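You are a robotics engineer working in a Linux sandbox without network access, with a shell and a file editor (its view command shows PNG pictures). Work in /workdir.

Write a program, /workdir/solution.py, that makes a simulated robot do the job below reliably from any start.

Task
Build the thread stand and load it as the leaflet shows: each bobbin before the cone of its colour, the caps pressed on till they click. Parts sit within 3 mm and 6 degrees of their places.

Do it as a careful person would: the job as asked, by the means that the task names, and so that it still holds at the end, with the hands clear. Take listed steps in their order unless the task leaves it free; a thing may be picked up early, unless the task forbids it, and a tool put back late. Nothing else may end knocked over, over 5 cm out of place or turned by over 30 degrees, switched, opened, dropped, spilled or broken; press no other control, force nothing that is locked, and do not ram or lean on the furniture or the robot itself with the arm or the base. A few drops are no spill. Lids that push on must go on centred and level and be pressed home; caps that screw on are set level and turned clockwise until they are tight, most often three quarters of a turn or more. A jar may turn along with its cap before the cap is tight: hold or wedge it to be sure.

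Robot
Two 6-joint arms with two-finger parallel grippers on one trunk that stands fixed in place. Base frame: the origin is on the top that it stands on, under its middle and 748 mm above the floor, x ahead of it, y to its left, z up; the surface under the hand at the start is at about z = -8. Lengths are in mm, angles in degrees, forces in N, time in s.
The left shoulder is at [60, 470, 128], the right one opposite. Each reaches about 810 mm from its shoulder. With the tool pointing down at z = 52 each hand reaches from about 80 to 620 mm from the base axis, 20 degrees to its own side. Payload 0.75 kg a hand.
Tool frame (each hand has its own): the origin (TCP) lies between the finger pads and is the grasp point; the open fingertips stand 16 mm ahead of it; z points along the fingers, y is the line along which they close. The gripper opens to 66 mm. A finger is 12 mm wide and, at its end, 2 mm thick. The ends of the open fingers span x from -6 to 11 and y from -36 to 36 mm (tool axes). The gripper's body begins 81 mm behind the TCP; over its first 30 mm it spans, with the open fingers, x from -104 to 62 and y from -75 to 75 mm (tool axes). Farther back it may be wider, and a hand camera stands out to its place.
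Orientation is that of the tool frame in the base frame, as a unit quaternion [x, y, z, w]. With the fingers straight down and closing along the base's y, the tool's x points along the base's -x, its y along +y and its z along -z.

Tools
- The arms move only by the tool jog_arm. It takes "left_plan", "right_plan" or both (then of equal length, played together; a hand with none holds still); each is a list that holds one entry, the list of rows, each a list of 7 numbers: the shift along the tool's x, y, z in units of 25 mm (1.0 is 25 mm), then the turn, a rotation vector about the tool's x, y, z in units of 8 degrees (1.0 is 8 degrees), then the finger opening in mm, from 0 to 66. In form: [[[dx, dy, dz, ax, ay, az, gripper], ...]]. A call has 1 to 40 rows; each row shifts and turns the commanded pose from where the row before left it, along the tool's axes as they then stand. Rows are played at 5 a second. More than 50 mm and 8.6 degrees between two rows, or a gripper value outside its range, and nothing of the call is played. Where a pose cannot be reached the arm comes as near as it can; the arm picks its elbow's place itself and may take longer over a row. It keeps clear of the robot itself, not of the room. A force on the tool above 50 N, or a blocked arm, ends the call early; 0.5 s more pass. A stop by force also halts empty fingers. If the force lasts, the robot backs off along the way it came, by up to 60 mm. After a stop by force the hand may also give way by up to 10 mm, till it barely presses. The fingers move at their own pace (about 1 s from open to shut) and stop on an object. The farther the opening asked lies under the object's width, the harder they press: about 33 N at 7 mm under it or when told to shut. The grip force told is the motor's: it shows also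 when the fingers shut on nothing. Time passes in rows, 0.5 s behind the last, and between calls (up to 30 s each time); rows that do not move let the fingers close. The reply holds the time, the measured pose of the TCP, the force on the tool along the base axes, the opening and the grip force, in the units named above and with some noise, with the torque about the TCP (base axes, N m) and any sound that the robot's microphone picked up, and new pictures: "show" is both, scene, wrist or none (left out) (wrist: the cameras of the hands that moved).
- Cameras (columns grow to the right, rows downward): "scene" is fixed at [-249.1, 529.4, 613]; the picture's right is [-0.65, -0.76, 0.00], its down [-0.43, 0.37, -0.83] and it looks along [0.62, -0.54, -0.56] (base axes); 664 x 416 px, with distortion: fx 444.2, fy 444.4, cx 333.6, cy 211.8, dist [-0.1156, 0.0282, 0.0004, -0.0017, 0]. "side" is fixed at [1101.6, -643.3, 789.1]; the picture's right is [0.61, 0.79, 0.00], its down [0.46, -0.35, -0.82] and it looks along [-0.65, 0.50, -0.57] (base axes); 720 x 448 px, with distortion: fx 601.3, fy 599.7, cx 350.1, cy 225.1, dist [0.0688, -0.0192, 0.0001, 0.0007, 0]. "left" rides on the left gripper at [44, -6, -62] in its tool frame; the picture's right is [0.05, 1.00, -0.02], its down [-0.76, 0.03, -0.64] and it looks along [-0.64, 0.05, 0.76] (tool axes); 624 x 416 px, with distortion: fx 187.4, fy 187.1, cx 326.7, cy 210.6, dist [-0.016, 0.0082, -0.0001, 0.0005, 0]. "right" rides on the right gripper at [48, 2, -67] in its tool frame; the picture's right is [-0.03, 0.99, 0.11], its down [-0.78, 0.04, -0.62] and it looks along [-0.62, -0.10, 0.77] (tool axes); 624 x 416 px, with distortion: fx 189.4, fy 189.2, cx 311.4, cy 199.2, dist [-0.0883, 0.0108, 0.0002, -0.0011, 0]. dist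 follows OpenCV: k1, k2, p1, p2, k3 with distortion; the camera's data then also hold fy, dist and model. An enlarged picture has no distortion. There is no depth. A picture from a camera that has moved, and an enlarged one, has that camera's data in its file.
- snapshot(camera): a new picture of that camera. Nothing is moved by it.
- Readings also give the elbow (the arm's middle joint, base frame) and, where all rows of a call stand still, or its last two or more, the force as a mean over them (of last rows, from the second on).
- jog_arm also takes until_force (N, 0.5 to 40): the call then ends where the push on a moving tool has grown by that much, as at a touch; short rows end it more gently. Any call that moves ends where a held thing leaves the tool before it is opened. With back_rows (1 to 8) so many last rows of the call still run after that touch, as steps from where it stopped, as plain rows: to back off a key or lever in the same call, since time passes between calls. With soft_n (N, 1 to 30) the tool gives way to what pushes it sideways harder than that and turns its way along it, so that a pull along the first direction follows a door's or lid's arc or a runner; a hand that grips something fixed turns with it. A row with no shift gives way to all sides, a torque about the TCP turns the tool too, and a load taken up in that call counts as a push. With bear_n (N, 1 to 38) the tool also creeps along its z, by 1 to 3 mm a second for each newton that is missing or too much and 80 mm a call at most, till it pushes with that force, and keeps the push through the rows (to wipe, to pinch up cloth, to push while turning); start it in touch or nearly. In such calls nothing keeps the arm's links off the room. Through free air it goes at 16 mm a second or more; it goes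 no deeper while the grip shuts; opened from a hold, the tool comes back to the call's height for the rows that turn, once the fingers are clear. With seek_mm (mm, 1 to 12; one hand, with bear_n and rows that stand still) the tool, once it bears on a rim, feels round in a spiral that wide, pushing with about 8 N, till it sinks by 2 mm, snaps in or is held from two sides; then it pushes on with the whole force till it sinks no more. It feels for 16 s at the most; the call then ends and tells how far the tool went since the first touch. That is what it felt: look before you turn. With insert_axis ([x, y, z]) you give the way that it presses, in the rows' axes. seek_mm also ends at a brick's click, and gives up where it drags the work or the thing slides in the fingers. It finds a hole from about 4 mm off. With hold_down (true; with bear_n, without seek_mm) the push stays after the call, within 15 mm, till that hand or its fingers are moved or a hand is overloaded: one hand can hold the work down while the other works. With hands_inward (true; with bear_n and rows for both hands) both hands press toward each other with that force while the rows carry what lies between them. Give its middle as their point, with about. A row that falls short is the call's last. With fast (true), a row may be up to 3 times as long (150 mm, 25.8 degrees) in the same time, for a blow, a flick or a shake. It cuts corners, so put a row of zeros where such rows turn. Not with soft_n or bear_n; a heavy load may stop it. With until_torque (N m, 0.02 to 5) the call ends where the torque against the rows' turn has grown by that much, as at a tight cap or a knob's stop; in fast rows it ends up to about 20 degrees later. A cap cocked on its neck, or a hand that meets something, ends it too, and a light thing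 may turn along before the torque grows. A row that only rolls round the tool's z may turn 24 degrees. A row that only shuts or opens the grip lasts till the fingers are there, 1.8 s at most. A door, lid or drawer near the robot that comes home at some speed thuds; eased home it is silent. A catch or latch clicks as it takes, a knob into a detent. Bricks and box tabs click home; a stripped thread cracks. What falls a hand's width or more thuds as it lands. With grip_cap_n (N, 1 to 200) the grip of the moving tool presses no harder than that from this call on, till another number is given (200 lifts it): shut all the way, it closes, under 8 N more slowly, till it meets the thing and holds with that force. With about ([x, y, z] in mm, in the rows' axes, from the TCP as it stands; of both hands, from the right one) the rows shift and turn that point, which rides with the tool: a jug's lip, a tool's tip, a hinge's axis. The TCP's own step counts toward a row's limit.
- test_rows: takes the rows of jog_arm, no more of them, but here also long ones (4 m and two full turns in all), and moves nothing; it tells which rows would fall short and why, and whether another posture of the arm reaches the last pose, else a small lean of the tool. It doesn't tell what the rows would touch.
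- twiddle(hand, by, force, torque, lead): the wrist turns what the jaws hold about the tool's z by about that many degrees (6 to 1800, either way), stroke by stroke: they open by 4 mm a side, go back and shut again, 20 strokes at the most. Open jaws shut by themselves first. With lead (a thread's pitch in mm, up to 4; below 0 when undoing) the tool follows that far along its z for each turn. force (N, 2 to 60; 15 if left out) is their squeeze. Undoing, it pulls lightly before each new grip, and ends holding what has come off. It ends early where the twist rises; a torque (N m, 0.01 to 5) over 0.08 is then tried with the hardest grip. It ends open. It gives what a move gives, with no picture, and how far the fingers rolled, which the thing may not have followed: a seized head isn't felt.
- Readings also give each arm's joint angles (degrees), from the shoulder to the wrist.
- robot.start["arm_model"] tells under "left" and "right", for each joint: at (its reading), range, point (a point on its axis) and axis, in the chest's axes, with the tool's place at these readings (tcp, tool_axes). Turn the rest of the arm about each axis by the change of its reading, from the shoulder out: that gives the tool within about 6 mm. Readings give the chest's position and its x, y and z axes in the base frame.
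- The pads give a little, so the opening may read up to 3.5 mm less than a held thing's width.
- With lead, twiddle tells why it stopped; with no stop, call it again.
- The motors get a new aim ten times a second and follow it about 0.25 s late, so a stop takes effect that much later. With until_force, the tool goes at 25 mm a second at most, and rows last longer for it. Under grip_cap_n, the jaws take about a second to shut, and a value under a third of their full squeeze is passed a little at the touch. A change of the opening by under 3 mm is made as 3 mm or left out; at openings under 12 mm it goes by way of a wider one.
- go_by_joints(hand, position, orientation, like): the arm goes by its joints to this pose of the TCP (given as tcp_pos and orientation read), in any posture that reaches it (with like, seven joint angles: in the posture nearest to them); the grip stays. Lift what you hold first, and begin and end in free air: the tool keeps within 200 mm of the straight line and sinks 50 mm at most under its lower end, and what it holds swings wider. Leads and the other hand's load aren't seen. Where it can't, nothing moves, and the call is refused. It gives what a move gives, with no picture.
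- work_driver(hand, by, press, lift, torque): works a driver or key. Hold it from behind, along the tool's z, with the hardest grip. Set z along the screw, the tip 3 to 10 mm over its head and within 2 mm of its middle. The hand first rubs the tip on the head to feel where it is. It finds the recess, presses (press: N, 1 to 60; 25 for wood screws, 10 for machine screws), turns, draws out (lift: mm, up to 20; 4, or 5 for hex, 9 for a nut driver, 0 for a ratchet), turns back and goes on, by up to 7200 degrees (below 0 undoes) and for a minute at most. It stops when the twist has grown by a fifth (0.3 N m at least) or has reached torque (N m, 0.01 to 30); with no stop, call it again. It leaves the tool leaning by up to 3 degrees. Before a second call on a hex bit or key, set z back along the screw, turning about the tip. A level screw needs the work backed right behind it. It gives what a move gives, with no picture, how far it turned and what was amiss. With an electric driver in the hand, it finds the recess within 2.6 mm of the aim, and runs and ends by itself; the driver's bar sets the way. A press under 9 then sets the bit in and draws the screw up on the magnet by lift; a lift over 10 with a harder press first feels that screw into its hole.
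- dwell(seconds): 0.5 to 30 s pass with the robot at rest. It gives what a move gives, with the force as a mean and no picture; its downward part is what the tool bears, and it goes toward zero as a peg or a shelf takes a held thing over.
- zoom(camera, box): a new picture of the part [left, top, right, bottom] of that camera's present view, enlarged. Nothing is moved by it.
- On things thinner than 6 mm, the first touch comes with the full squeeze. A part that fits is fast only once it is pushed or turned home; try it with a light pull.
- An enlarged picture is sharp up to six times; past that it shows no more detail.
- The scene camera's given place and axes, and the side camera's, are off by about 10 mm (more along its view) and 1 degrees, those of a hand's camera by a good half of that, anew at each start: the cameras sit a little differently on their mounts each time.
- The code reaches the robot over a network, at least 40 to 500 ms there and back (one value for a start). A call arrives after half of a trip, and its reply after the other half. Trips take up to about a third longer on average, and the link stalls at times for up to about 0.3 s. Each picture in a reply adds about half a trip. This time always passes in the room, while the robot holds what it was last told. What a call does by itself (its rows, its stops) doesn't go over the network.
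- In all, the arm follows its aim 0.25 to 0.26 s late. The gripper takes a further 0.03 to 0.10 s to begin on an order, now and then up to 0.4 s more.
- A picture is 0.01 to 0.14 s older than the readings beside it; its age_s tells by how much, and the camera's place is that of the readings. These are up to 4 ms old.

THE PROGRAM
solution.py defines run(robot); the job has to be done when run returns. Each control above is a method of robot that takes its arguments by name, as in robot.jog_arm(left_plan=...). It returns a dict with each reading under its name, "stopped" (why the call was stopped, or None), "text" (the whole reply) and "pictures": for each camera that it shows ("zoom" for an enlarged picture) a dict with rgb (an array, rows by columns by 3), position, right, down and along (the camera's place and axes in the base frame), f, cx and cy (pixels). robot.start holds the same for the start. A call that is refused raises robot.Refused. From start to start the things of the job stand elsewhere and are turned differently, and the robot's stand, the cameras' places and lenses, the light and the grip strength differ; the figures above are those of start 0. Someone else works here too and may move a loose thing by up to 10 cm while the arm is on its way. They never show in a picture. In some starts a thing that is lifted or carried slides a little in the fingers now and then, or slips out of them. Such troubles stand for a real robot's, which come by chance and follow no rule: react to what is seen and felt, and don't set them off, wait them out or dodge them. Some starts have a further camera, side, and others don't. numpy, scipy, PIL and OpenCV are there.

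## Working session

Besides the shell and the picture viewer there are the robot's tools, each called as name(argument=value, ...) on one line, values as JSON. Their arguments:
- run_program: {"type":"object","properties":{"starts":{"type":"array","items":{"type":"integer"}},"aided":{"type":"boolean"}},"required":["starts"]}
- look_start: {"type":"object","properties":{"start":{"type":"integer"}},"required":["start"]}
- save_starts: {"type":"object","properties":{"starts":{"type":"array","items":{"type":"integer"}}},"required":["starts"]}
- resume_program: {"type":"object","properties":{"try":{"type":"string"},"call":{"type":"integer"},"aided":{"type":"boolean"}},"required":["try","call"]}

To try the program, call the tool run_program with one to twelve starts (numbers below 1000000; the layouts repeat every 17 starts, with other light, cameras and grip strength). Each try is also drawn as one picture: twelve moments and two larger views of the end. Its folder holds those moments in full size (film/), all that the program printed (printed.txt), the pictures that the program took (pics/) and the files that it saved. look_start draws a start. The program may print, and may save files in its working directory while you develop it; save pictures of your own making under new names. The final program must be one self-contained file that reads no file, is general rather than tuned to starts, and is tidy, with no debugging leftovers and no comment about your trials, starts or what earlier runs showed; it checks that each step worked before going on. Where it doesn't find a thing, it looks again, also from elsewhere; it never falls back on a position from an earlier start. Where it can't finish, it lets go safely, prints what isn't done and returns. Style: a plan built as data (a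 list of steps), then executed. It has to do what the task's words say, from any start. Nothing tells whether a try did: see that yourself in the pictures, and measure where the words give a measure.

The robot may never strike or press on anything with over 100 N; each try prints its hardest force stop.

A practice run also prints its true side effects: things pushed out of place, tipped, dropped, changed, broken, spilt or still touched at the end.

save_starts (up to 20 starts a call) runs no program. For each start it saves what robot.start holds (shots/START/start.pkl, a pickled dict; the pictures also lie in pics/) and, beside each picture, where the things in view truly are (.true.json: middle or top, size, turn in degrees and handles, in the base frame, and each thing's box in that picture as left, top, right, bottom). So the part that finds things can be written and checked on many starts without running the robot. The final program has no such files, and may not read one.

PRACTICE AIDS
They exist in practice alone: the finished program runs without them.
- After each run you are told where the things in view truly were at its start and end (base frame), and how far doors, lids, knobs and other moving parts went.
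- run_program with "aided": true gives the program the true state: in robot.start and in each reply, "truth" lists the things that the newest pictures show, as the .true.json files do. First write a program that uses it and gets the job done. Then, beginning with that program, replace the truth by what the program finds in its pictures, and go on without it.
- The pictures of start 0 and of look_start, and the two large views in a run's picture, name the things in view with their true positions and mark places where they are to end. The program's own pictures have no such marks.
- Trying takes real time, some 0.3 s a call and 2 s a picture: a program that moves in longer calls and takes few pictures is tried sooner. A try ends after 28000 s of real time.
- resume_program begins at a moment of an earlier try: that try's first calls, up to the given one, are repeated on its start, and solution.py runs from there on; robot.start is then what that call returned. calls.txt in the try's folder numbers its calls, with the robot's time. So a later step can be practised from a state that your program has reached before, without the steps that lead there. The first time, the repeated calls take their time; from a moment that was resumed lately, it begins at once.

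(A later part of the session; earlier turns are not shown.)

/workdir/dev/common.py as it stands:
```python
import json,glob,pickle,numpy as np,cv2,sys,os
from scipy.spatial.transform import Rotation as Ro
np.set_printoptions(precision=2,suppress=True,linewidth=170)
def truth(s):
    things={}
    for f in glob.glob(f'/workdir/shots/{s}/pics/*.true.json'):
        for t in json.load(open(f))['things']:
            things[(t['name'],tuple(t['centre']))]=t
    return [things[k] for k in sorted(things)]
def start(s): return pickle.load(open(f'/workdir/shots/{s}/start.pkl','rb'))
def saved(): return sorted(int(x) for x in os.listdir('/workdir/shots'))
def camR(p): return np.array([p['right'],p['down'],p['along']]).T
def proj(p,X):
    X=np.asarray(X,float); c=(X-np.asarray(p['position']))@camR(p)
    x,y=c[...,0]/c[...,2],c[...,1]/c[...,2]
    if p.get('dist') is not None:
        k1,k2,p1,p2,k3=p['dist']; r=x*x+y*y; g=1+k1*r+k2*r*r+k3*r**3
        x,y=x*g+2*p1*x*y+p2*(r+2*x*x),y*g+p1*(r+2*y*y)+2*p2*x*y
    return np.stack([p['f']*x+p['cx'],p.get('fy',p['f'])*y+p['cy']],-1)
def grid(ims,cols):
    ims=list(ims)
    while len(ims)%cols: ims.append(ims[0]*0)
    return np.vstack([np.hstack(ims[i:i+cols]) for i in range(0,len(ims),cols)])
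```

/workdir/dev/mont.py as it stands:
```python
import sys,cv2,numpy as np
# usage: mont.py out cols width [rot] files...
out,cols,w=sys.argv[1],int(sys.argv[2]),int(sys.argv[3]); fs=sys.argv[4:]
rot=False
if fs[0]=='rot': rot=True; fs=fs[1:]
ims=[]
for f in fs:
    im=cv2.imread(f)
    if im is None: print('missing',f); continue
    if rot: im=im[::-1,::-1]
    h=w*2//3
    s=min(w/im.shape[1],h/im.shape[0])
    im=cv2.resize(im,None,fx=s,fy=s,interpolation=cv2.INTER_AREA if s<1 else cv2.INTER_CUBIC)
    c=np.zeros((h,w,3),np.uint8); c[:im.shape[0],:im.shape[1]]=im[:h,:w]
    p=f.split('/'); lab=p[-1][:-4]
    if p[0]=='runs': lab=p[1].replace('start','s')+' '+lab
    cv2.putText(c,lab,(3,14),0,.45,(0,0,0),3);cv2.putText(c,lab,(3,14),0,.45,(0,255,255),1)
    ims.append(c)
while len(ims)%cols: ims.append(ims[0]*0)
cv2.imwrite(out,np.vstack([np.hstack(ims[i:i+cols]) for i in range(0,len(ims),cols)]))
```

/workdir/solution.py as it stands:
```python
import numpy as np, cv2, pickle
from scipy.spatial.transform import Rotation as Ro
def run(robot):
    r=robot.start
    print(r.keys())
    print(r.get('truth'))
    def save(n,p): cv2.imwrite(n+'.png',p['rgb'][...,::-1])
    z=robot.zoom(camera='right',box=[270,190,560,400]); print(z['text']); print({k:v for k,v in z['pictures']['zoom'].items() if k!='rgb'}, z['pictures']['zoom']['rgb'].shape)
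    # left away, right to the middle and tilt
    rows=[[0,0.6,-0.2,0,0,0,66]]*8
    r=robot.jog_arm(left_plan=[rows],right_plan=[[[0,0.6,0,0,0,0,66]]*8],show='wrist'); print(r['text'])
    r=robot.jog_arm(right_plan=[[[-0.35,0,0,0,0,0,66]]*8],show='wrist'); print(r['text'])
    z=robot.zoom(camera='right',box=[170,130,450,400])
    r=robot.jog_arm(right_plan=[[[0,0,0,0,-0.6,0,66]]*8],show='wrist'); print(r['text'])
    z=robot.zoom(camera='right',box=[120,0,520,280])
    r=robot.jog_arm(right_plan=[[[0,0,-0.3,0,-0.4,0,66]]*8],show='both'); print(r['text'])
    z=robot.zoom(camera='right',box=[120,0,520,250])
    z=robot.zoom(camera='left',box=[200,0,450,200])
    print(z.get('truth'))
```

View /workdir/view/a.png

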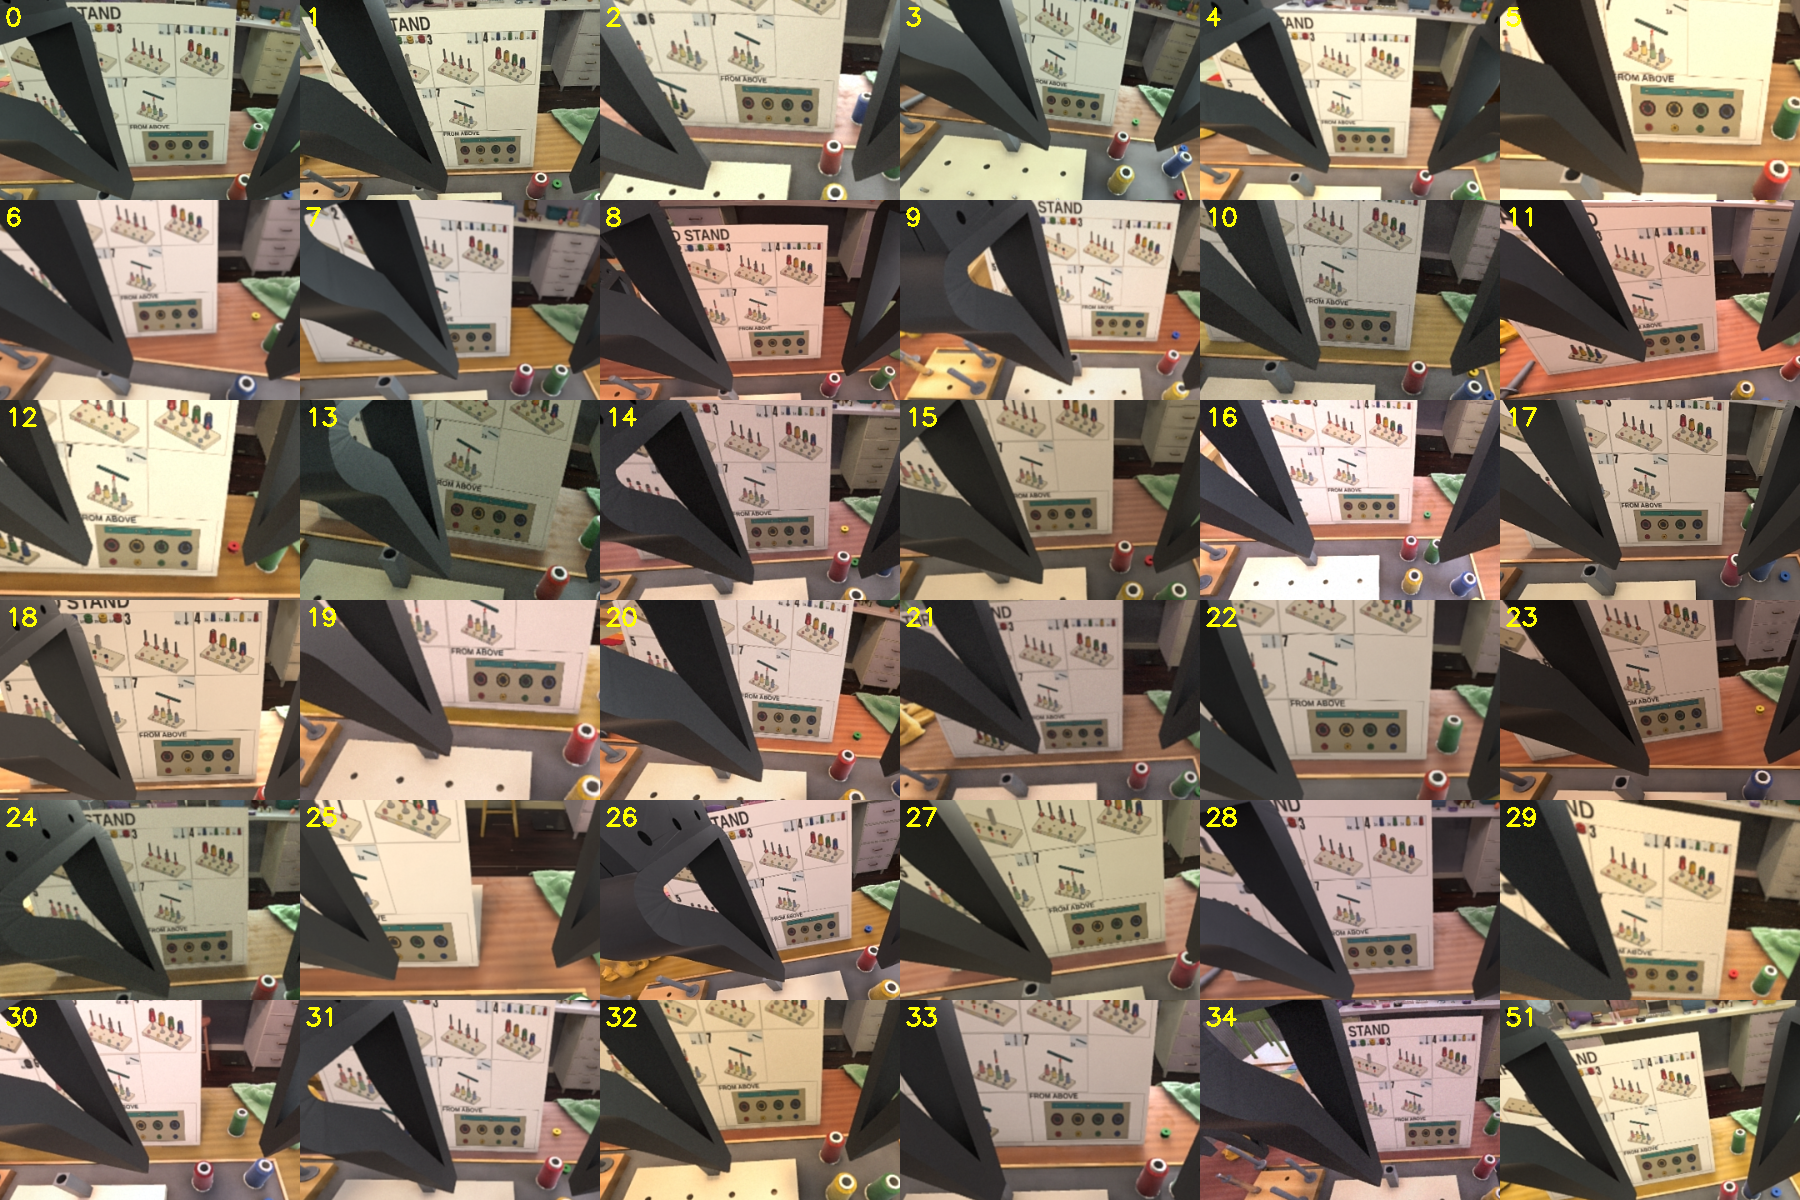

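```bash
cd /workdir && python3 -c "import matplotlib; print(matplotlib.__version__)"; python3 -c "import torch" ; python3 -c "import numba"; pip list 2>/dev/null | head -40; which gcc g++ cc; python3 - <<'EOF'
import sys; sys.path.insert(0,'/workdir/dev')
from common import *
im=np.full((760,1200,3),255,np.uint8)
def P(x,y): return (int(600-y),int(720-x))
col={'bobbin':(255,0,0),'cone':(0,160,0),'pin':(100,100,100),'cap':(0,0,0),'rod':(255,128,0),'bar':(0,180,180),'base':(0,0,255)}
for x in range(0,701,100): cv2.line(im,P(x,-600),P(x,600),(220,220,220)); cv2.putText(im,str(x),P(x,595),0,.4,(0,0,0))
for y in range(-500,501,100): cv2.line(im,P(0,y),P(700,y),(220,220,220)); cv2.putText(im,str(y),P(-20,y),0,.4,(0,0,0))
for y in (470,-470): cv2.circle(im,P(60,y),8,(0,0,0),2); cv2.circle(im,P(60,y),590,(200,200,255),1)
for s in range(17):
    for t in truth(s):
        k=t['name'].split()[-1]; c=t['centre']
        cv2.circle(im,P(c[0],c[1]),4,col[k],-1); cv2.putText(im,str(s),P(c[0]+3,c[1]-4),0,.33,col[k])
        if t['tilt']>5: cv2.circle(im,P(c[0],c[1]),12,(255,0,255),1); print(s,t['centre'],t['yaw'])
cv2.imwrite('/workdir/view/a.png',im[...,::-1])
EOF
```

```text
3 [527.0, 276.0, 9.0] 86.0
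4 [320.0, 445.0, 4.0] 176.0
7 [239.0, 290.0, 9.0] -62.0
11 [467.0, 268.0, 7.0] 102.0
12 [504.0, 311.0, 6.0] -59.0
13 [283.0, 156.0, 13.0] -53.0
14 [478.0, 340.0, 6.0] -123.0
16 [493.0, 308.0, 2.0] -74.0Traceback (most recent call last):
  File "<string>", line 1, in <module>
    import matplotlib; print(matplotlib.__version__)
    ^^^^^^^^^^^^^^^^^
ModuleNotFoundError: No module named 'matplotlib'
Traceback (most recent call last):
  File "<string>", line 1, in <module>
    import torch
ModuleNotFoundError: No module named 'torch'
Traceback (most recent call last):
  File "<string>", line 1, in <module>
    import numba
ModuleNotFoundError: No module named 'numba'
which: no gcc in (/usr/local/sbin:/usr/local/bin:/usr/sbin:/usr/bin:/sbin:/bin)
which: no g++ in (/usr/local/sbin:/usr/local/bin:/usr/sbin:/usr/bin:/sbin:/bin)
which: no cc in (/usr/local/sbin:/usr/local/bin:/usr/sbin:/usr/bin:/sbin:/bin)
```

View /workdir/view/a.png

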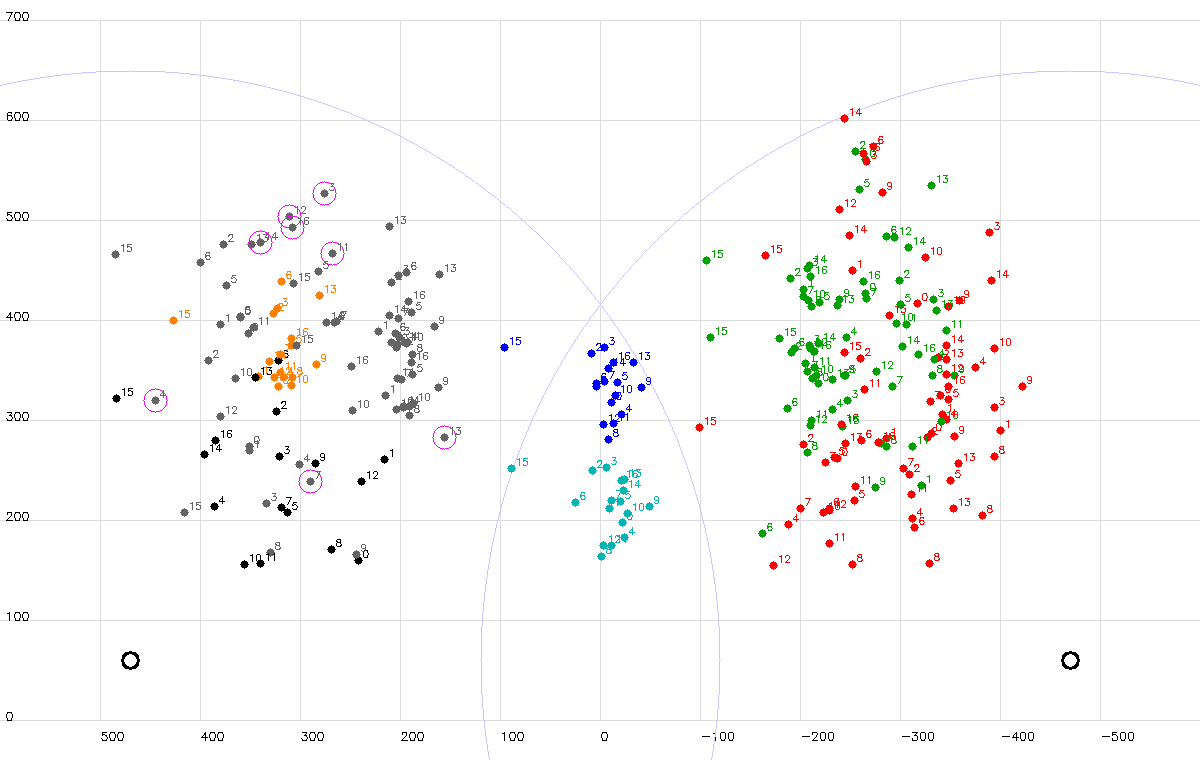

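```bash
cd /workdir
cat > dev/exp0.py <<'EOF'
import numpy as np, cv2, pickle, time
from scipy.spatial.transform import Rotation as Ro
np.set_printoptions(precision=2,suppress=True,linewidth=170)
def Rz(a): a=np.radians(a); c,s=np.cos(a),np.sin(a); return np.array([[c,-s,0],[s,c,0],[0,0,1]])
def Ry(a): a=np.radians(a); c,s=np.cos(a),np.sin(a); return np.array([[c,0,s],[0,1,0],[-s,0,c]])
SG={'left':-1,'right':1}
LO=np.array([-175,-104,2,-175,-105,-175.]);HI=np.array([175,70,178,175,126,175.])
def getq(r,h):
    q=np.array(r[h+'_joint angles'])[[0,1,3,4,5,6]]; q[[0,3,5]]*=SG[h]; return q
def fk(h,q):
    A=Rz(q[0]);B=A@Ry(q[1]);C=B@Ry(q[2]);R=C@Rz(q[3])@Ry(q[4])@Rz(q[5])
    return np.array([60,-470*SG[h],127.9])+B@[59.55,0,300]+C[:,2]*300+R[:,2]*199.7,R
def ik(h,p,R):
    w=p-R[:,2]*199.7-[60,-470*SG[h],127.9]; d=np.linalg.norm(w); a=305.85;b=300
    if d>a+b-1: return None
    q0=np.degrees(np.arctan2(w[1],w[0])); g=np.degrees(np.arctan2(np.hypot(w[0],w[1]),w[2]))
    al=np.degrees(np.arccos((a*a+d*d-b*b)/(2*a*d))); be=np.degrees(np.arccos((b*b+d*d-a*a)/(2*b*d)))
    q1=g-al-11.227;q2=g+be-q1
    M=(Rz(q0)@Ry(q1+q2)).T@R
    q=np.array([q0,q1,q2,*np.degrees([np.arctan2(M[1,2],M[0,2]),np.arccos(np.clip(M[2,2],-1,1)),np.arctan2(M[2,1],-M[2,0])])])
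    if (q<LO+2).any() or (q>HI-2).any(): return None
    return q
def tool(az,tilt,roll=0): return Rz(az)@Ry(180-tilt)@Rz(roll)
class Bot:
    def __init__(s,robot):
        s.robot=robot;s.r=robot.start;s.g={'left':66,'right':66};s.log=[]
        s.cmd={h:s.pose(h) for h in SG}
    def pose(s,h): return np.array(s.r[h+'_tcp_pos']),Ro.from_quat(s.r[h+'_orientation']).as_matrix()
    def jog(s,h,rows,**k):
        for i in range(0,len(rows),40):
            s.r=s.robot.jog_arm(**{h+'_plan':[[[float(x) for x in r] for r in rows[i:i+40]]]},**k)
        p,R=s.cmd[h]
        for r in rows: p=p+R@np.array(r[:3])*25; R=R@Ro.from_rotvec(np.radians(8)*np.array(r[3:6])).as_matrix()
        s.cmd[h]=p,R
        ex=[l for l in s.r['text'].split('\n') if not l.startswith(('left_','right_','time','chest')) and 'joints allow' not in l]
        if ex or s.r['stopped']: print('   !!',s.r['stopped'],ex)
        s.log.append(dict(kind='move',hand=h,cmd=s.cmd[h],r={a:b for a,b in s.r.items() if a!='pictures'}))
        return s.r
    def rows(s,h,poses):
        out=[]
        for (p,R),(p2,R2) in zip(poses,poses[1:]):
            out.append([*(R.T@(p2-p)/25),*(Ro.from_matrix(R.T@R2).as_rotvec(degrees=True)/8),s.g[h]])
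        return out
    def go(s,h,p,R,meas=False,**k):
        p0,R0=s.pose(h) if meas else s.cmd[h]; q0=ik(h,p0,R0); q1=ik(h,p,R)
        if q0 is None: q0=getq(s.r,h)
        n=2
        while True:
            P=[(p0,R0)]+[fk(h,q0+(q1-q0)*t) for t in np.linspace(0,1,n+1)[1:]]
            rows=np.array(s.rows(h,P))
            if np.linalg.norm(rows[:,:3],axis=1).max()<1.4 and np.linalg.norm(rows[:,3:6],axis=1).max()<1.03: break
            n+=1
        return s.jog(h,list(rows)+[[0]*6+[s.g[h]]],**k)
    def shift(s,h,d,n=4,**k):
        R=s.pose(h)[1]
        return s.jog(h,[[*(R.T@np.array(d,float)/25/n),0,0,0,s.g[h]]]*n,**k)
    def grip(s,h,g,**k):
        s.g[h]=g; return s.jog(h,[[0]*6+[g]]*2,**k)
    def pic(s,cam,box=None,tag=''):
        z=s.robot.zoom(camera=cam,box=[int(b) for b in box]) if box is not None else s.robot.snapshot(camera=cam)
        p=dict(list(z['pictures'].values())[0])
        s.log.append(dict(kind='pic',cam=cam,pic=p,tag=tag,box=box,r={a:b for a,b in s.r.items() if a!='pictures'},truth=z.get('truth')))
        return p
    def dump(s): pickle.dump(s.log,open('log.pkl','wb'))
def camR(p): return np.array([p['right'],p['down'],p['along']]).T
EOF
cat dev/exp0.py - > solution.py <<'EOF'
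def run(robot):
    b=Bot(robot); rng=np.random.default_rng(1)
    B=[t for t in robot.start['truth'] if 'base' in t['name']][0]; c=np.array(B['centre']); c[2]=20
    pts=c+np.array([[u,v,0] for u in(-125,125) for v in(-50,50)])@Rz(B['yaw']).T
    b.log.append(dict(kind='start',r={k:v for k,v in robot.start.items()}))
    for h in SG: b.go(h,np.array([300,-SG[h]*380,230.]),tool(0,0))
    for h in SG:
        st=robot.start; R=Ro.from_quat(st[h+'_orientation']).as_matrix(); P=st['pictures'][h]
        mp=R.T@(P['position']-st[h+'_tcp_pos']); mR=R.T@camR(P)
        n=0
        while n<30:
            p=np.array([rng.uniform(180,390),SG[h]*rng.uniform(-260,60),rng.uniform(150,260)])
            R=tool(SG[h]*rng.uniform(20,110),rng.uniform(-5,45),rng.uniform(-1,1)*(30 if n%2 else 140))
            q=ik(h,p,R)
            if q is None or q[4]<20: continue
            x=(pts-(p+R@mp))@(R@mR); uv=x[:,:2]/x[:,2:]*P['f']+[P['cx'],P['cy']]
            if (x[:,2]<0).any() or (uv<5).any() or (uv[:,0]>620).any() or uv[:,1].mean()>175: continue
            b.go(h,p,R); b.pic(h); n+=1
            m=b.pose(h)
            print(h,n,'dq',getq(b.r,h)-ik(h,*b.cmd[h]),'dp',m[0]-p,'fk',fk(h,getq(b.r,h))[0]-m[0],'F',b.r[h+'_contact_force'])
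        for i in range(4):
            b.shift(h,[0,0,0],1); print(b.pose(h)[0]-b.cmd[h][0])
        for ax in range(3):
            for sg in [1]*8+[-1]*12+[1]*4:
                d=np.zeros(3);d[ax]=sg*1.0
                b.shift(h,d,1); print(ax,b.cmd[h][0]-p,b.pose(h)[0]-p,b.r[h+'_contact_force'])
        b.go(h,np.array([300,-SG[h]*380,230.]),tool(0,0))
    b.dump()
EOF
```

```text
(no output)
```

run_program(starts=[0,5], aided=true)

```text
start 0: the program ran to its end; ended at 291 s after 276 calls; force stops 0; side effects: none; picture: runs/005_start0/film.png
truly, at the start (base frame, mm): thread stand base middle [318.0, -11.0, 40.0], turned -85.0 degrees; spool pin middle [274.0, 351.0, 50.0], turned -146.0 degrees; red thread cone middle [414.0, -211.0, 29.0], turned -85.0 degrees; red bobbin middle [262.0, -237.0, 3.0], turned -89.0 degrees; spool pin middle [403.0, 360.0, 50.0], turned -78.0 degrees; yellow thread cone middle [337.0, -218.0, 29.0], turned -85.0 degrees; yellow bobbin middle [287.0, -331.0, 3.0], turned -159.0 degrees; spool pin middle [313.0, 197.0, 47.0], turned 168.0 degrees; green thread cone middle [561.0, -265.0, 24.0], turned -138.0 degrees; green bobbin middle [212.0, -229.0, 3.0], turned -146.0 degrees; spool pin middle [376.0, 203.0, 47.0], turned -118.0 degrees; blue thread cone middle [427.0, -265.0, 29.0], turned -179.0 degrees; blue bobbin middle [417.0, -317.0, 3.0], turned 43.0 degrees; mast rod middle [334.0, 322.0, 48.0], turned -160.0 degrees; thread guide bar middle [198.0, -22.0, 4.0], turned -85.0 degrees; spool cap middle [160.0, 242.0, 7.0], turned 16.0 degrees
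truly, at the end (base frame, mm): thread stand base middle [318.0, -11.0, 40.0], turned -85.0 degrees; spool pin middle [274.0, 351.0, 50.0], turned -146.0 degrees; red thread cone middle [414.0, -211.0, 29.0], turned -85.0 degrees; red bobbin middle [262.0, -237.0, 3.0], turned -89.0 degrees; spool pin middle [403.0, 360.0, 50.0], turned -78.0 degrees; yellow thread cone middle [337.0, -218.0, 29.0], turned -85.0 degrees; yellow bobbin middle [287.0, -331.0, 3.0], turned -159.0 degrees; spool pin middle [313.0, 197.0, 47.0], turned 168.0 degrees; green thread cone middle [561.0, -265.0, 24.0], turned -138.0 degrees; green bobbin middle [212.0, -229.0, 3.0], turned -146.0 degrees; spool pin middle [376.0, 203.0, 47.0], turned -118.0 degrees; blue thread cone middle [427.0, -265.0, 29.0], turned -179.0 degrees; blue bobbin middle [417.0, -317.0, 3.0], turned 43.0 degrees; mast rod middle [334.0, 322.0, 48.0], turned -160.0 degrees; thread guide bar middle [198.0, -22.0, 4.0], turned -85.0 degrees; spool cap middle [160.0, 242.0, 7.0], turned 16.0 degrees
 6.   -0.04] [-1.91  3.2  -1.17] [-2.0, -1.2, -3.0]
1 [-0.03  7.   -0.04] [-2.81  5.   -1.17] [-2.5, -2.3, -2.2]
1 [-0.03  8.   -0.03] [-2.71  5.3  -1.17] [-1.3, -1.9, -1.9]
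1 [-0.03  7.   -0.04] [-2.71  6.   -1.17] [-0.6, -1.5, -1.0]
1 [-0.02  6.   -0.04] [-2.71  6.   -1.17] [-1.2, -1.1, -0.7]
1 [-0.01  5.   -0.04] [-2.01  5.6  -1.47] [-0.9, 1.0, -0.6]
1 [-0.01  4.   -0.04] [-0.81  4.9  -1.27] [0.8, 1.1, -0.6]
1 [-0.    3.   -0.04] [-0.01  4.4  -1.17] [1.0, 2.7, -1.0]
1 [ 0.    2.   -0.04] [-0.61  3.8   0.43] [2.5, 3.0, 1.7]
1 [ 0.01  1.   -0.04] [-0.11  3.2   0.33] [2.1, 3.0, 0.5]
1 [ 0.01 -0.   -0.03] [0.09 2.3  0.73] [2.0, 3.2, 2.3]
1 [ 0.02 -1.   -0.03] [0.29 1.2  1.13] [1.0, 3.4, 1.7]
1 [ 0.02 -2.   -0.03] [0.59 0.4  0.83] [2.3, 2.3, 2.1]
1 [ 0.03 -3.   -0.02] [ 0.09 -0.1   1.33] [1.5, 2.6, 0.2]
1 [ 0.04 -4.   -0.01] [ 0.19 -1.9   0.93] [1.0, 2.8, 0.6]
1 [ 0.03 -3.   -0.02] [-0.11 -2.2   0.83] [1.1, 1.6, 0.1]
1 [ 0.02 -2.   -0.02] [-0.11 -2.2   0.83] [1.6, 0.4, -0.5]
1 [ 0.02 -1.   -0.03] [-0.81 -1.9   0.93] [0.4, 1.1, 0.4]
1 [ 0.01 -0.   -0.03] [-0.81 -1.9   0.93] [-0.3, 0.4, -0.4]
2 [ 0.01 -0.    0.97] [-1.31 -1.4   0.93] [-0.6, -1.7, -0.7]
2 [0.01 0.   1.97] [-1.41 -1.5   0.93] [-1.6, -1.1, -2.3]
2 [0.01 0.01 2.97] [-1.51 -0.8   2.03] [-1.5, -2.1, -3.0]
2 [0.02 0.01 3.97] [-1.81 -0.7   2.53] [-1.8, -2.1, -1.9]
2 [0.02 0.01 4.97] [-2.41 -1.1   2.93] [-1.1, -0.3, -1.8]
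2 [0.01 0.01 5.97] [-2.11 -0.8   3.73] [-0.6, -1.6, -3.1]
2 [0.01 0.02 6.97] [-2.31 -1.    4.73] [-0.7, -2.5, -3.0]
2 [0.02 0.02 7.97] [-2.01 -0.6   7.03] [-1.8, -2.2, -3.1]
2 [0.01 0.02 6.97] [-2.01 -0.6   7.03] [-1.2, -2.3, -2.1]
2 [0.01 0.01 5.97] [-2.01 -0.6   7.03] [-0.9, -1.0, -0.5]
2 [0.01 0.01 4.97] [-2.01 -0.6   7.03] [0.5, -1.2, 1.1]
2 [0.01 0.01 3.97] [-1.51 -0.1   7.23] [1.9, 0.5, 2.0]
2 [0.01 0.   2.97] [-1.31  0.    7.13] [1.4, 0.7, 2.7]
2 [ 0.   -0.01  1.97] [-1.11  0.2   6.33] [1.0, -0.4, 2.7]
2 [-0.   -0.01  0.97] [-0.91  0.1   5.43] [0.5, 0.5, 2.1]
2 [-0.01 -0.02 -0.03] [-1.01 -0.1   3.73] [0.1, 0.4, 2.4]
2 [-0.02 -0.03 -1.03] [-1.01 -0.2   3.23] [0.0, 1.1, 1.6]
2 [-0.03 -0.03 -2.03] [-0.71  0.1   2.93] [0.4, 0.1, 2.5]
2 [-0.04 -0.04 -3.03] [-0.51  0.2   1.03] [1.0, 0.4, 3.2]
2 [-0.04 -0.05 -4.03] [-0.41  0.3   0.73] [0.2, -0.5, 2.4]
2 [-0.03 -0.04 -3.03] [-0.41  0.3   0.73] [0.2, 0.7, 2.3]
2 [-0.03 -0.03 -2.03] [-0.41  0.3   0.73] [0.2, 0.5, 1.3]
2 [-0.02 -0.03 -1.03] [-0.41  0.3   0.73] [-0.7, -1.2, 0.7]
2 [-0.01 -0.02 -0.03] [-0.51  0.1   0.73] [-0.6, -0.5, -1.4]

start 5: the program ran to its end; ended at 293 s after 276 calls; force stops 0; side effects: none; picture: runs/005_start5/film.png
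truly, at the start (base frame, mm): thread stand base middle [338.0, -17.0, 41.0], turned -89.0 degrees; spool pin middle [449.0, 282.0, 51.0], turned -58.0 degrees; red thread cone middle [418.0, -219.0, 31.0], turned -89.0 degrees; red bobbin middle [263.0, -234.0, 5.0], turned -29.0 degrees; spool pin middle [435.0, 374.0, 41.0], turned 121.0 degrees; yellow thread cone middle [416.0, -300.0, 31.0], turned 124.0 degrees; yellow bobbin middle [240.0, -350.0, 5.0], turned -166.0 degrees; spool pin middle [346.0, 188.0, 48.0], turned 136.0 degrees; green thread cone middle [531.0, -259.0, 25.0], turned 76.0 degrees; green bobbin middle [220.0, -254.0, 5.0], turned 21.0 degrees; spool pin middle [408.0, 189.0, 48.0], turned -160.0 degrees; blue thread cone middle [345.0, -245.0, 31.0], turned -44.0 degrees; blue bobbin middle [321.0, -348.0, 5.0], turned -31.0 degrees; mast rod middle [375.0, 309.0, 49.0], turned -69.0 degrees; thread guide bar middle [219.0, -20.0, 6.0], turned -89.0 degrees; spool cap middle [208.0, 313.0, 9.0], turned -113.0 degrees
truly, at the end (base frame, mm): thread stand base middle [338.0, -17.0, 41.0], turned -89.0 degrees; spool pin middle [449.0, 282.0, 51.0], turned -58.0 degrees; red thread cone middle [418.0, -219.0, 31.0], turned -89.0 degrees; red bobbin middle [263.0, -234.0, 5.0], turned -29.0 degrees; spool pin middle [435.0, 374.0, 41.0], turned 121.0 degrees; yellow thread cone middle [416.0, -300.0, 31.0], turned 124.0 degrees; yellow bobbin middle [240.0, -350.0, 5.0], turned -166.0 degrees; spool pin middle [346.0, 188.0, 48.0], turned 136.0 degrees; green thread cone middle [531.0, -259.0, 25.0], turned 76.0 degrees; green bobbin middle [220.0, -254.0, 5.0], turned 21.0 degrees; spool pin middle [408.0, 189.0, 48.0], turned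 -160.0 degrees; blue thread cone middle [345.0, -245.0, 31.0], turned -44.0 degrees; blue bobbin middle [321.0, -348.0, 5.0], turned -31.0 degrees; mast rod middle [375.0, 309.0, 49.0], turned -69.0 degrees; thread guide bar middle [219.0, -20.0, 6.0], turned -89.0 degrees; spool cap middle [208.0, 313.0, 9.0], turned -113.0 degrees
.01] [-2.7, -0.8, -0.4]
1 [ 0.03  7.   -0.01] [-2.63  4.33 -1.01] [-2.1, -2.9, -0.9]
1 [ 0.04  8.   -0.01] [-2.63  5.53 -1.11] [-3.1, -1.3, -0.8]
1 [ 0.03  7.   -0.01] [-2.43  5.93 -0.61] [-2.1, -1.3, -1.3]
1 [ 0.03  6.   -0.01] [-2.33  5.93 -0.11] [-2.4, -0.1, -1.1]
1 [ 0.03  5.   -0.01] [-2.53  5.53 -0.11] [-1.6, -0.7, -0.7]
1 [ 0.02  4.   -0.01] [-1.23  4.03 -0.31] [-1.0, 0.1, -0.4]
1 [ 0.02  3.   -0.01] [-1.23  3.93 -0.31] [1.2, -0.7, -0.2]
1 [ 0.02  2.   -0.01] [-1.03  3.13 -0.21] [1.7, 0.8, 0.5]
1 [ 0.02  1.   -0.  ] [-0.33  2.33 -0.21] [1.9, 0.6, -0.6]
1 [ 0.02 -0.    0.  ] [ 0.27  1.03 -0.71] [2.1, 1.9, -0.3]
1 [ 0.01 -1.    0.  ] [-0.03  0.53 -1.11] [3.7, 1.6, 0.5]
1 [ 0.01 -2.    0.01] [ 0.17 -0.77 -1.11] [2.6, 1.4, -0.7]
1 [ 0.01 -3.    0.01] [ 0.07 -0.77 -1.11] [3.0, 1.6, 0.3]
1 [ 0.   -4.    0.01] [-0.03 -1.47 -1.31] [3.8, 1.8, 0.1]
1 [ 0.01 -3.    0.01] [ 0.17 -1.87 -1.31] [2.4, 1.3, 0.2]
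1 [ 0.01 -2.    0.01] [ 0.17 -1.87 -1.31] [2.4, 0.6, 0.8]
1 [ 0.01 -1.    0.  ] [ 0.27 -1.87 -1.31] [2.1, 0.6, -0.5]
1 [ 0.01 -0.    0.  ] [-0.03 -1.57 -1.31] [0.6, 0.2, -1.4]
2 [0.01 0.   1.  ] [-0.43 -1.07 -1.31] [0.0, -0.4, -2.3]
2 [-0.  0.  2.] [-0.43 -1.07 -1.31] [0.7, 0.0, -2.6]
2 [-0.01  0.    3.  ] [-1.13 -1.17 -1.21] [0.7, 0.4, -1.8]
2 [-0.02  0.    4.  ] [-1.43 -1.07 -0.81] [-0.9, -0.2, -2.1]
2 [-0.03  0.    5.  ] [-1.53 -1.07 -0.71] [0.1, -0.5, -1.9]
2 [-0.04  0.    6.  ] [-1.23  0.03  1.49] [0.3, 0.2, -1.8]
2 [-0.05 -0.    7.  ] [-1.23  0.13  1.69] [0.3, 0.6, -2.6]
2 [-0.07 -0.    8.  ] [-2.03 -0.07  2.99] [-0.4, -0.2, -2.8]
2 [-0.05 -0.    7.  ] [-2.03 -0.07  2.99] [-0.3, 1.1, -2.9]
2 [-0.04  0.    6.  ] [-2.03 -0.07  2.99] [0.4, 0.1, -1.7]
2 [-0.02  0.    5.  ] [-2.03 -0.07  2.99] [0.3, -1.4, -1.7]
2 [-0.01  0.    4.  ] [-1.53  0.03  2.99] [0.9, -0.6, -0.7]
2 [0.01 0.   3.  ] [-0.83  0.03  2.99] [2.0, 1.1, -1.5]
2 [ 0.02 -0.    2.  ] [-0.33  0.13  2.89] [1.4, 1.5, 0.3]
2 [ 0.02 -0.    1.  ] [-0.33 -0.07  1.79] [1.6, 0.3, 1.4]
2 [ 0.02 -0.01  0.  ] [-0.33 -0.07  1.69] [1.7, 1.3, 0.7]
2 [ 0.02 -0.01 -1.  ] [-0.23 -0.07  0.49] [1.7, 1.5, 1.0]
2 [ 0.03 -0.01 -2.  ] [-0.33 -0.37 -0.31] [2.2, 0.8, 1.0]
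2 [ 0.03 -0.01 -3.  ] [-0.23 -0.27 -0.31] [1.7, -0.5, 1.2]
2 [ 0.02 -0.02 -4.  ] [ 0.07 -0.17 -0.51] [1.5, -0.2, 1.0]
2 [ 0.03 -0.01 -3.  ] [-0.23 -0.27 -0.81] [1.4, 0.9, 1.6]
2 [ 0.03 -0.01 -2.  ] [-0.23 -0.27 -0.81] [1.4, 1.1, 1.1]
2 [ 0.04 -0.   -1.  ] [-0.23 -0.27 -0.81] [-0.9, 0.3, -0.3]
2 [ 0.04 -0.    0.  ] [-0.43 -0.27 -0.81] [-0.6, -0.8, 0.1]
```

```bash
cd /workdir; ls runs; ls -la runs/*start0 | tail; head -110 runs/004_start0/printed.txt
```

```text
002_start1
003_start0
005_start0
005_start5
total 51804
drwxr-xr-x 4 agent agent     4096 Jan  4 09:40 .
drwxr-xr-x 6 agent agent     4096 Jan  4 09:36 ..
-rw-r--r-- 1 agent agent     5391 Jan  1  1970 calls.txt
drwxr-xr-x 2 agent agent     4096 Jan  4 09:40 film
-rw-r--r-- 1 agent agent  1780617 Jan  1  1970 film.png
-rw-r--r-- 1 agent agent 51215938 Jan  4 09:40 log.pkl
drwxr-xr-x 2 agent agent     4096 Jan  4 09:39 pics
-rw-r--r-- 1 agent agent    15404 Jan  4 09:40 printed.txt
-rw-r--r-- 1 agent agent     5241 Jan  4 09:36 solution.pyhead: cannot open 'runs/004_start0/printed.txt' for reading: No such file or directory
```

```bash
cd /workdir && df -h . | tail -1; ls -la --time-style=full-iso runs/005_start*/log.pkl; grep -E "^(left|right|   )" runs/005_start0/printed.txt | cut -c1-170 | sed -n '1,14p;31,40p'; grep -A4 "^left 30" runs/005_start0/printed.txt | cut -c1-170; python3 dev/mont.py view/a.png 4 480 rot $(ls runs/005_start0/pics/*left.png | sed -n 2,9p) $(ls runs/005_start5/pics/*right.png | sed -n 2,9p)
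```

```text
/dev/vda        252G  1.7G   80G   3% /
-rw-r--r-- 1 agent agent 51215938 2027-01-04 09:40:11.706719097 +0000 runs/005_start0/log.pkl
-rw-r--r-- 1 agent agent 51215728 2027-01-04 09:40:13.022719153 +0000 runs/005_start5/log.pkl
left 1 dq [ 0.22 -0.1   0.09  0.19 -0.01  0.42] dp [2.06 1.2  0.45] fk [ 0.21  0.13 -0.08] F [-2.7, 6.5, -2.6]
left 2 dq [-0.11  0.22 -0.12  0.34  0.09 -0.45] dp [ 0.47 -0.06 -0.94] fk [ 0.2  -0.22  0.46] F [2.4, -3.8, 1.8]
left 3 dq [-0.07 -0.67  0.71  0.13 -0.18 -0.07] dp [-2.22  2.13  0.51] fk [ 0.06  0.14 -0.44] F [-2.9, 3.3, -2.2]
left 4 dq [-0.12  0.09 -0.2   0.04 -0.27  0.31] dp [ 0.72 -0.9   0.83] fk [ 0.36 -0.09  0.12] F [2.5, -2.4, 0.7]
left 5 dq [ 0.11  0.04 -0.02 -0.52  0.08  0.83] dp [-0.55 -0.93  0.77] fk [0.24 0.01 0.06] F [1.8, -1.4, 0.9]
left 6 dq [ 0.24 -0.32  0.69 -0.25 -0.52  0.15] dp [-0.58  1.54 -1.49] fk [ 0.1  -0.03 -0.1 ] F [-2.2, 2.1, -2.7]
left 7 dq [-0.15  0.38 -0.19  0.35  0.27 -0.57] dp [-0.06 -0.62 -1.59] fk [ 0.16  0.33 -0.18] F [3.7, -2.5, 1.7]
left 8 dq [-0.02  0.22  0.04  0.7  -0.38 -0.66] dp [ 1.8  -0.6  -0.43] fk [ 0.15 -0.03 -0.05] F [2.3, -2.9, 0.6]
left 9 dq [-0.36 -0.55  0.63  0.71 -0.42 -0.27] dp [-0.71  1.6   0.56] fk [-0.2  -0.02 -0.15] F [-1.8, 4.0, -2.0]
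left 10 dq [-0.18  0.16 -0.04  0.12 -0.1  -0.04] dp [ 0.15 -0.93 -0.5 ] fk [-0.11  0.13 -0.03] F [1.3, -2.8, 2.2]
left 11 dq [ 0.01 -0.32  0.76 -0.14 -0.4   0.15] dp [-2.11  0.39 -1.33] fk [-0.04  0.36 -0.41] F [-4.1, 1.3, -1.2]
left 12 dq [-0.27  0.45  0.9   0.22  0.01 -0.19] dp [-2.56  2.65 -8.01] fk [-0.12  0.08 -0.21] F [1.4, -1.0, -1.7]
left 13 dq [-0.13 -0.46  0.76  0.19 -0.38 -0.61] dp [-1.3   2.   -0.41] fk [ 0.07 -0.09 -0.51] F [-0.7, 3.6, -1.9]
left 14 dq [ 0.05  0.74 -0.6   0.29 -0.12 -0.11] dp [ 3.93 -1.39 -1.42] fk [-0.22  0.17 -0.37] F [3.4, -3.0, 0.9]
right 1 dq [-0.39 -0.78  1.11  0.06 -0.2   0.06] dp [-1.49 -5.21 -0.73] fk [ 0.07  0.35 -0.27] F [-1.9, -1.2, -2.6]
right 2 dq [-0.13 -0.32  0.28 -0.19 -0.5  -0.12] dp [ 1.11 -0.92 -0.32] fk [0.01 0.23 0.43] F [1.6, 2.5, 1.6]
right 3 dq [-0.08 -0.66  0.93 -0.23 -0.   -0.25] dp [-0.57 -4.63 -1.09] fk [ 0.17 -0.04 -0.  ] F [-2.1, -4.2, -1.3]
right 4 dq [ 0.51  0.46 -0.22 -0.71  0.01  1.22] dp [-1.37  1.89 -2.27] fk [-0.15  0.2   0.5 ] F [1.5, 3.8, -0.1]
right 5 dq [ 0.43 -0.61  0.75 -0.04 -0.4   0.28] dp [-3.18 -0.97 -0.68] fk [-0.09  0.14  0.31] F [-2.1, -2.6, -3.4]
right 6 dq [ 0.37 -0.14 -0.22 -0.61  0.02  0.82] dp [-0.21  0.89  2.51] fk [-0.29  0.09 -0.09] F [0.7, 3.0, 2.0]
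right 7 dq [-0.07 -0.26  0.13 -0.31  0.17  0.1 ] dp [ 1.6  -2.03  1.54] fk [-0.5   0.15 -0.05] F [-2.8, -6.9, -2.8]
right 8 dq [ 0.21 -0.51  0.03 -0.18 -0.03  0.31] dp [-0.69  0.33  4.11] fk [-0.44 -0.14 -0.  ] F [1.2, 1.6, 2.9]
right 9 dq [ 0.45  0.57 -0.4  -0.37  0.34  0.67] dp [-0.88  2.2  -1.17] fk [ 0.11  0.05 -0.1 ] F [1.6, 3.8, 1.9]
right 10 dq [ 0.12 -0.23  0.18 -0.08  0.41  0.  ] dp [-0.69 -1.82 -0.1 ] fk [ 0.14 -0.24  0.13] F [-0.3, -3.2, -1.5]
left 30 dq [-0.28  0.38 -0.56  0.1   0.   -0.66] dp [ 1.26 -2.75  0.95] fk [-0.27  0.01  0.24] F [3.2, -2.1, 0.2]
[ 1.26 -2.75  0.95]
[ 1.26 -2.75  0.95]
[ 1.26 -2.75  0.95]
[ 1.26 -2.75  0.95]
```

View /workdir/view/a.png

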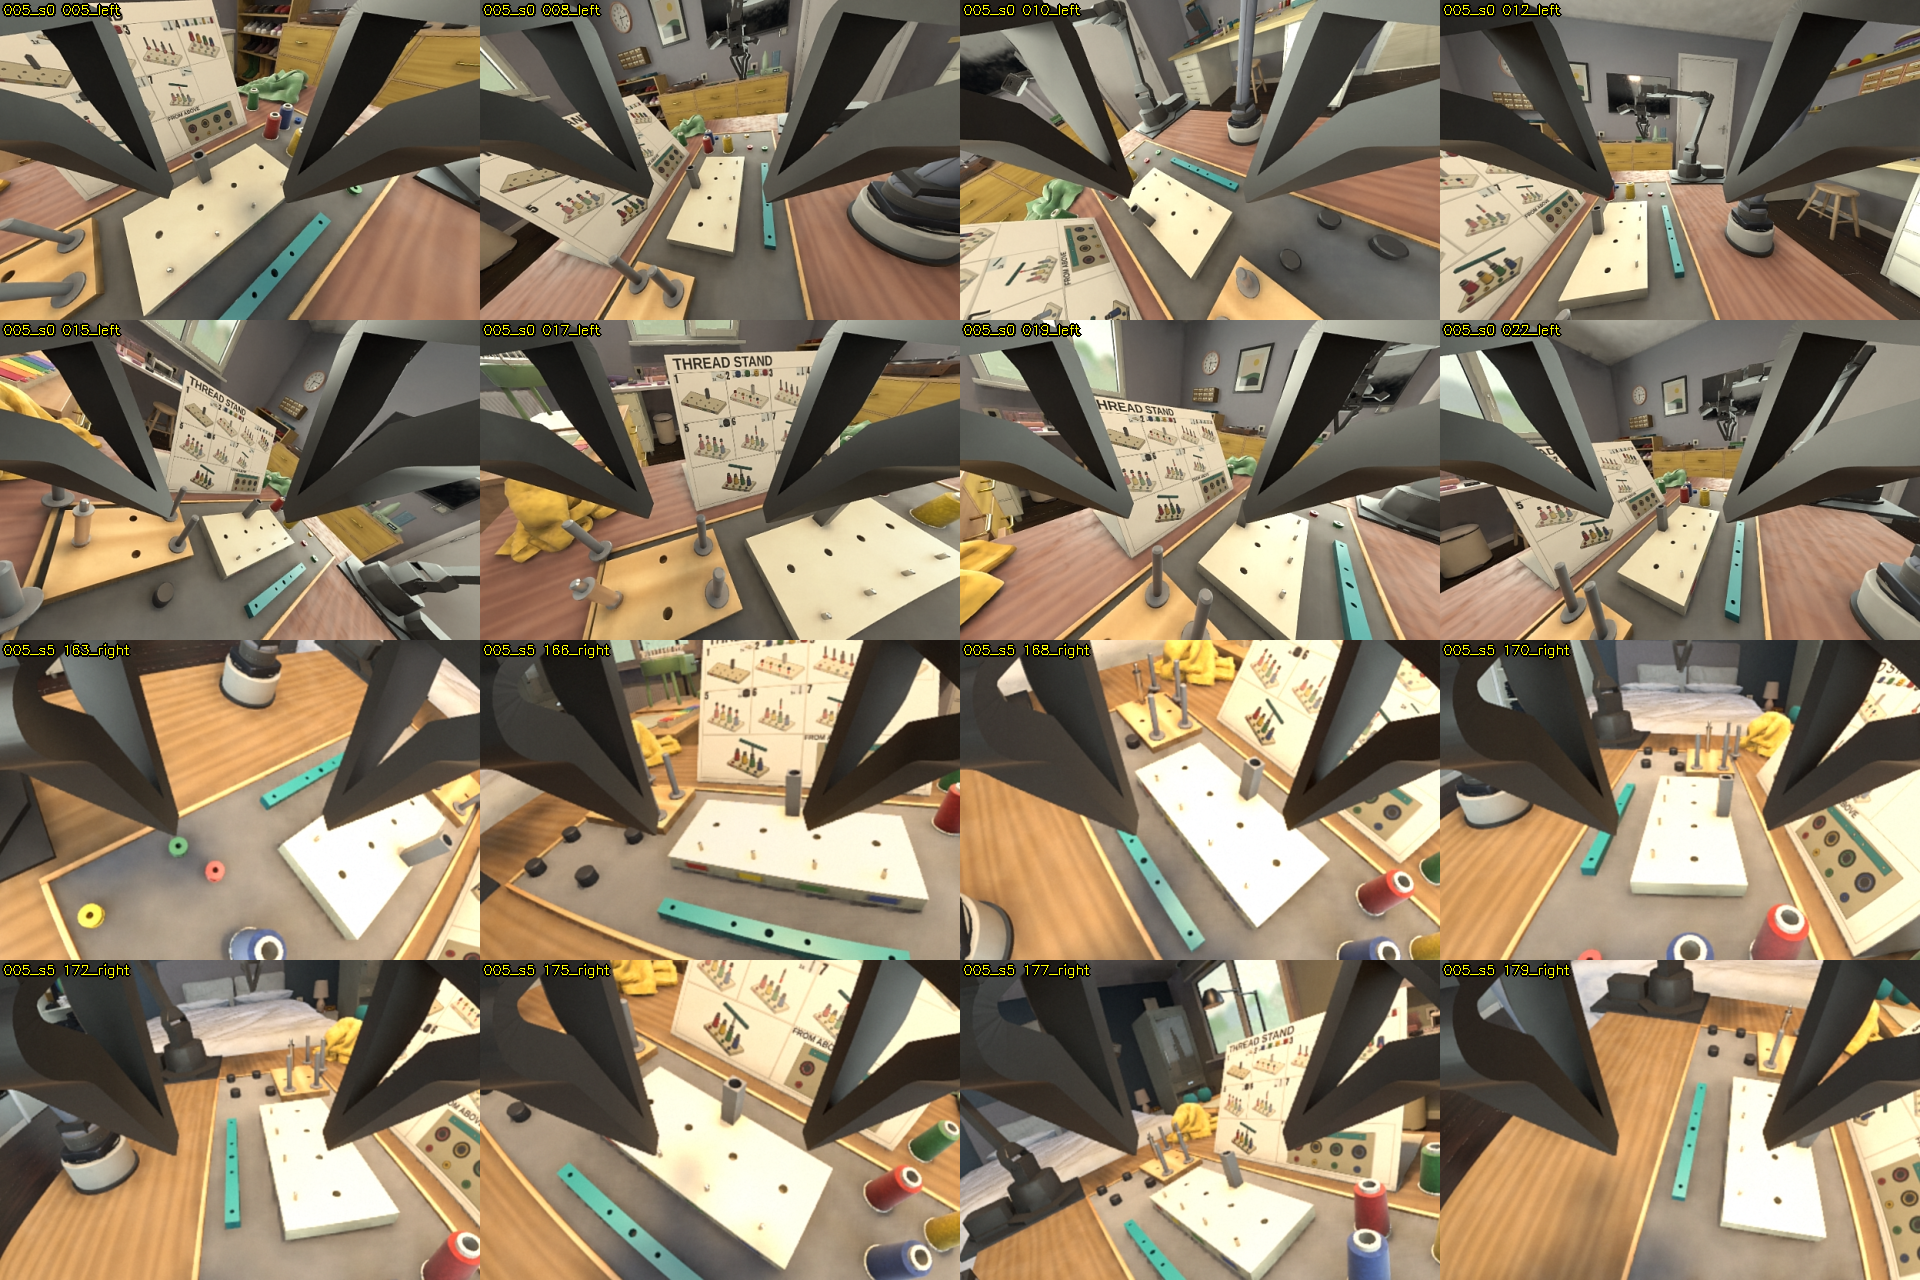

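```bash
cd /workdir
python3 - <<'EOF'
import sys; sys.path.insert(0,'/workdir/dev')
from common import *
L=pickle.load(open('/workdir/runs/005_start0/log.pkl','rb'))
P=[e for e in L if e['kind']=='pic']
c=np.array([318,-11,21.]); a=np.radians(5); R=np.array([[np.cos(a),-np.sin(a),0],[np.sin(a),np.cos(a),0],[0,0,1]])
ims=[]
for e in P[:8]+P[30:38]:
    p=e['pic']; g=np.stack(np.meshgrid(np.arange(120,-120,-1.),np.arange(200,-200,-1.),[0],indexing='ij'),-1)[:,:,0]
    uv=proj(p,g@R.T+c).astype(np.float32); im=cv2.remap(p['rgb'],uv[...,0],uv[...,1],cv2.INTER_LINEAR)
    cv2.rectangle(im,(60,56),(340,184),(255,0,255)); ims.append(im)
cv2.imwrite('/workdir/view/a.png',grid(ims,4)[...,::-1])
EOF
```

```text
(no output)
```

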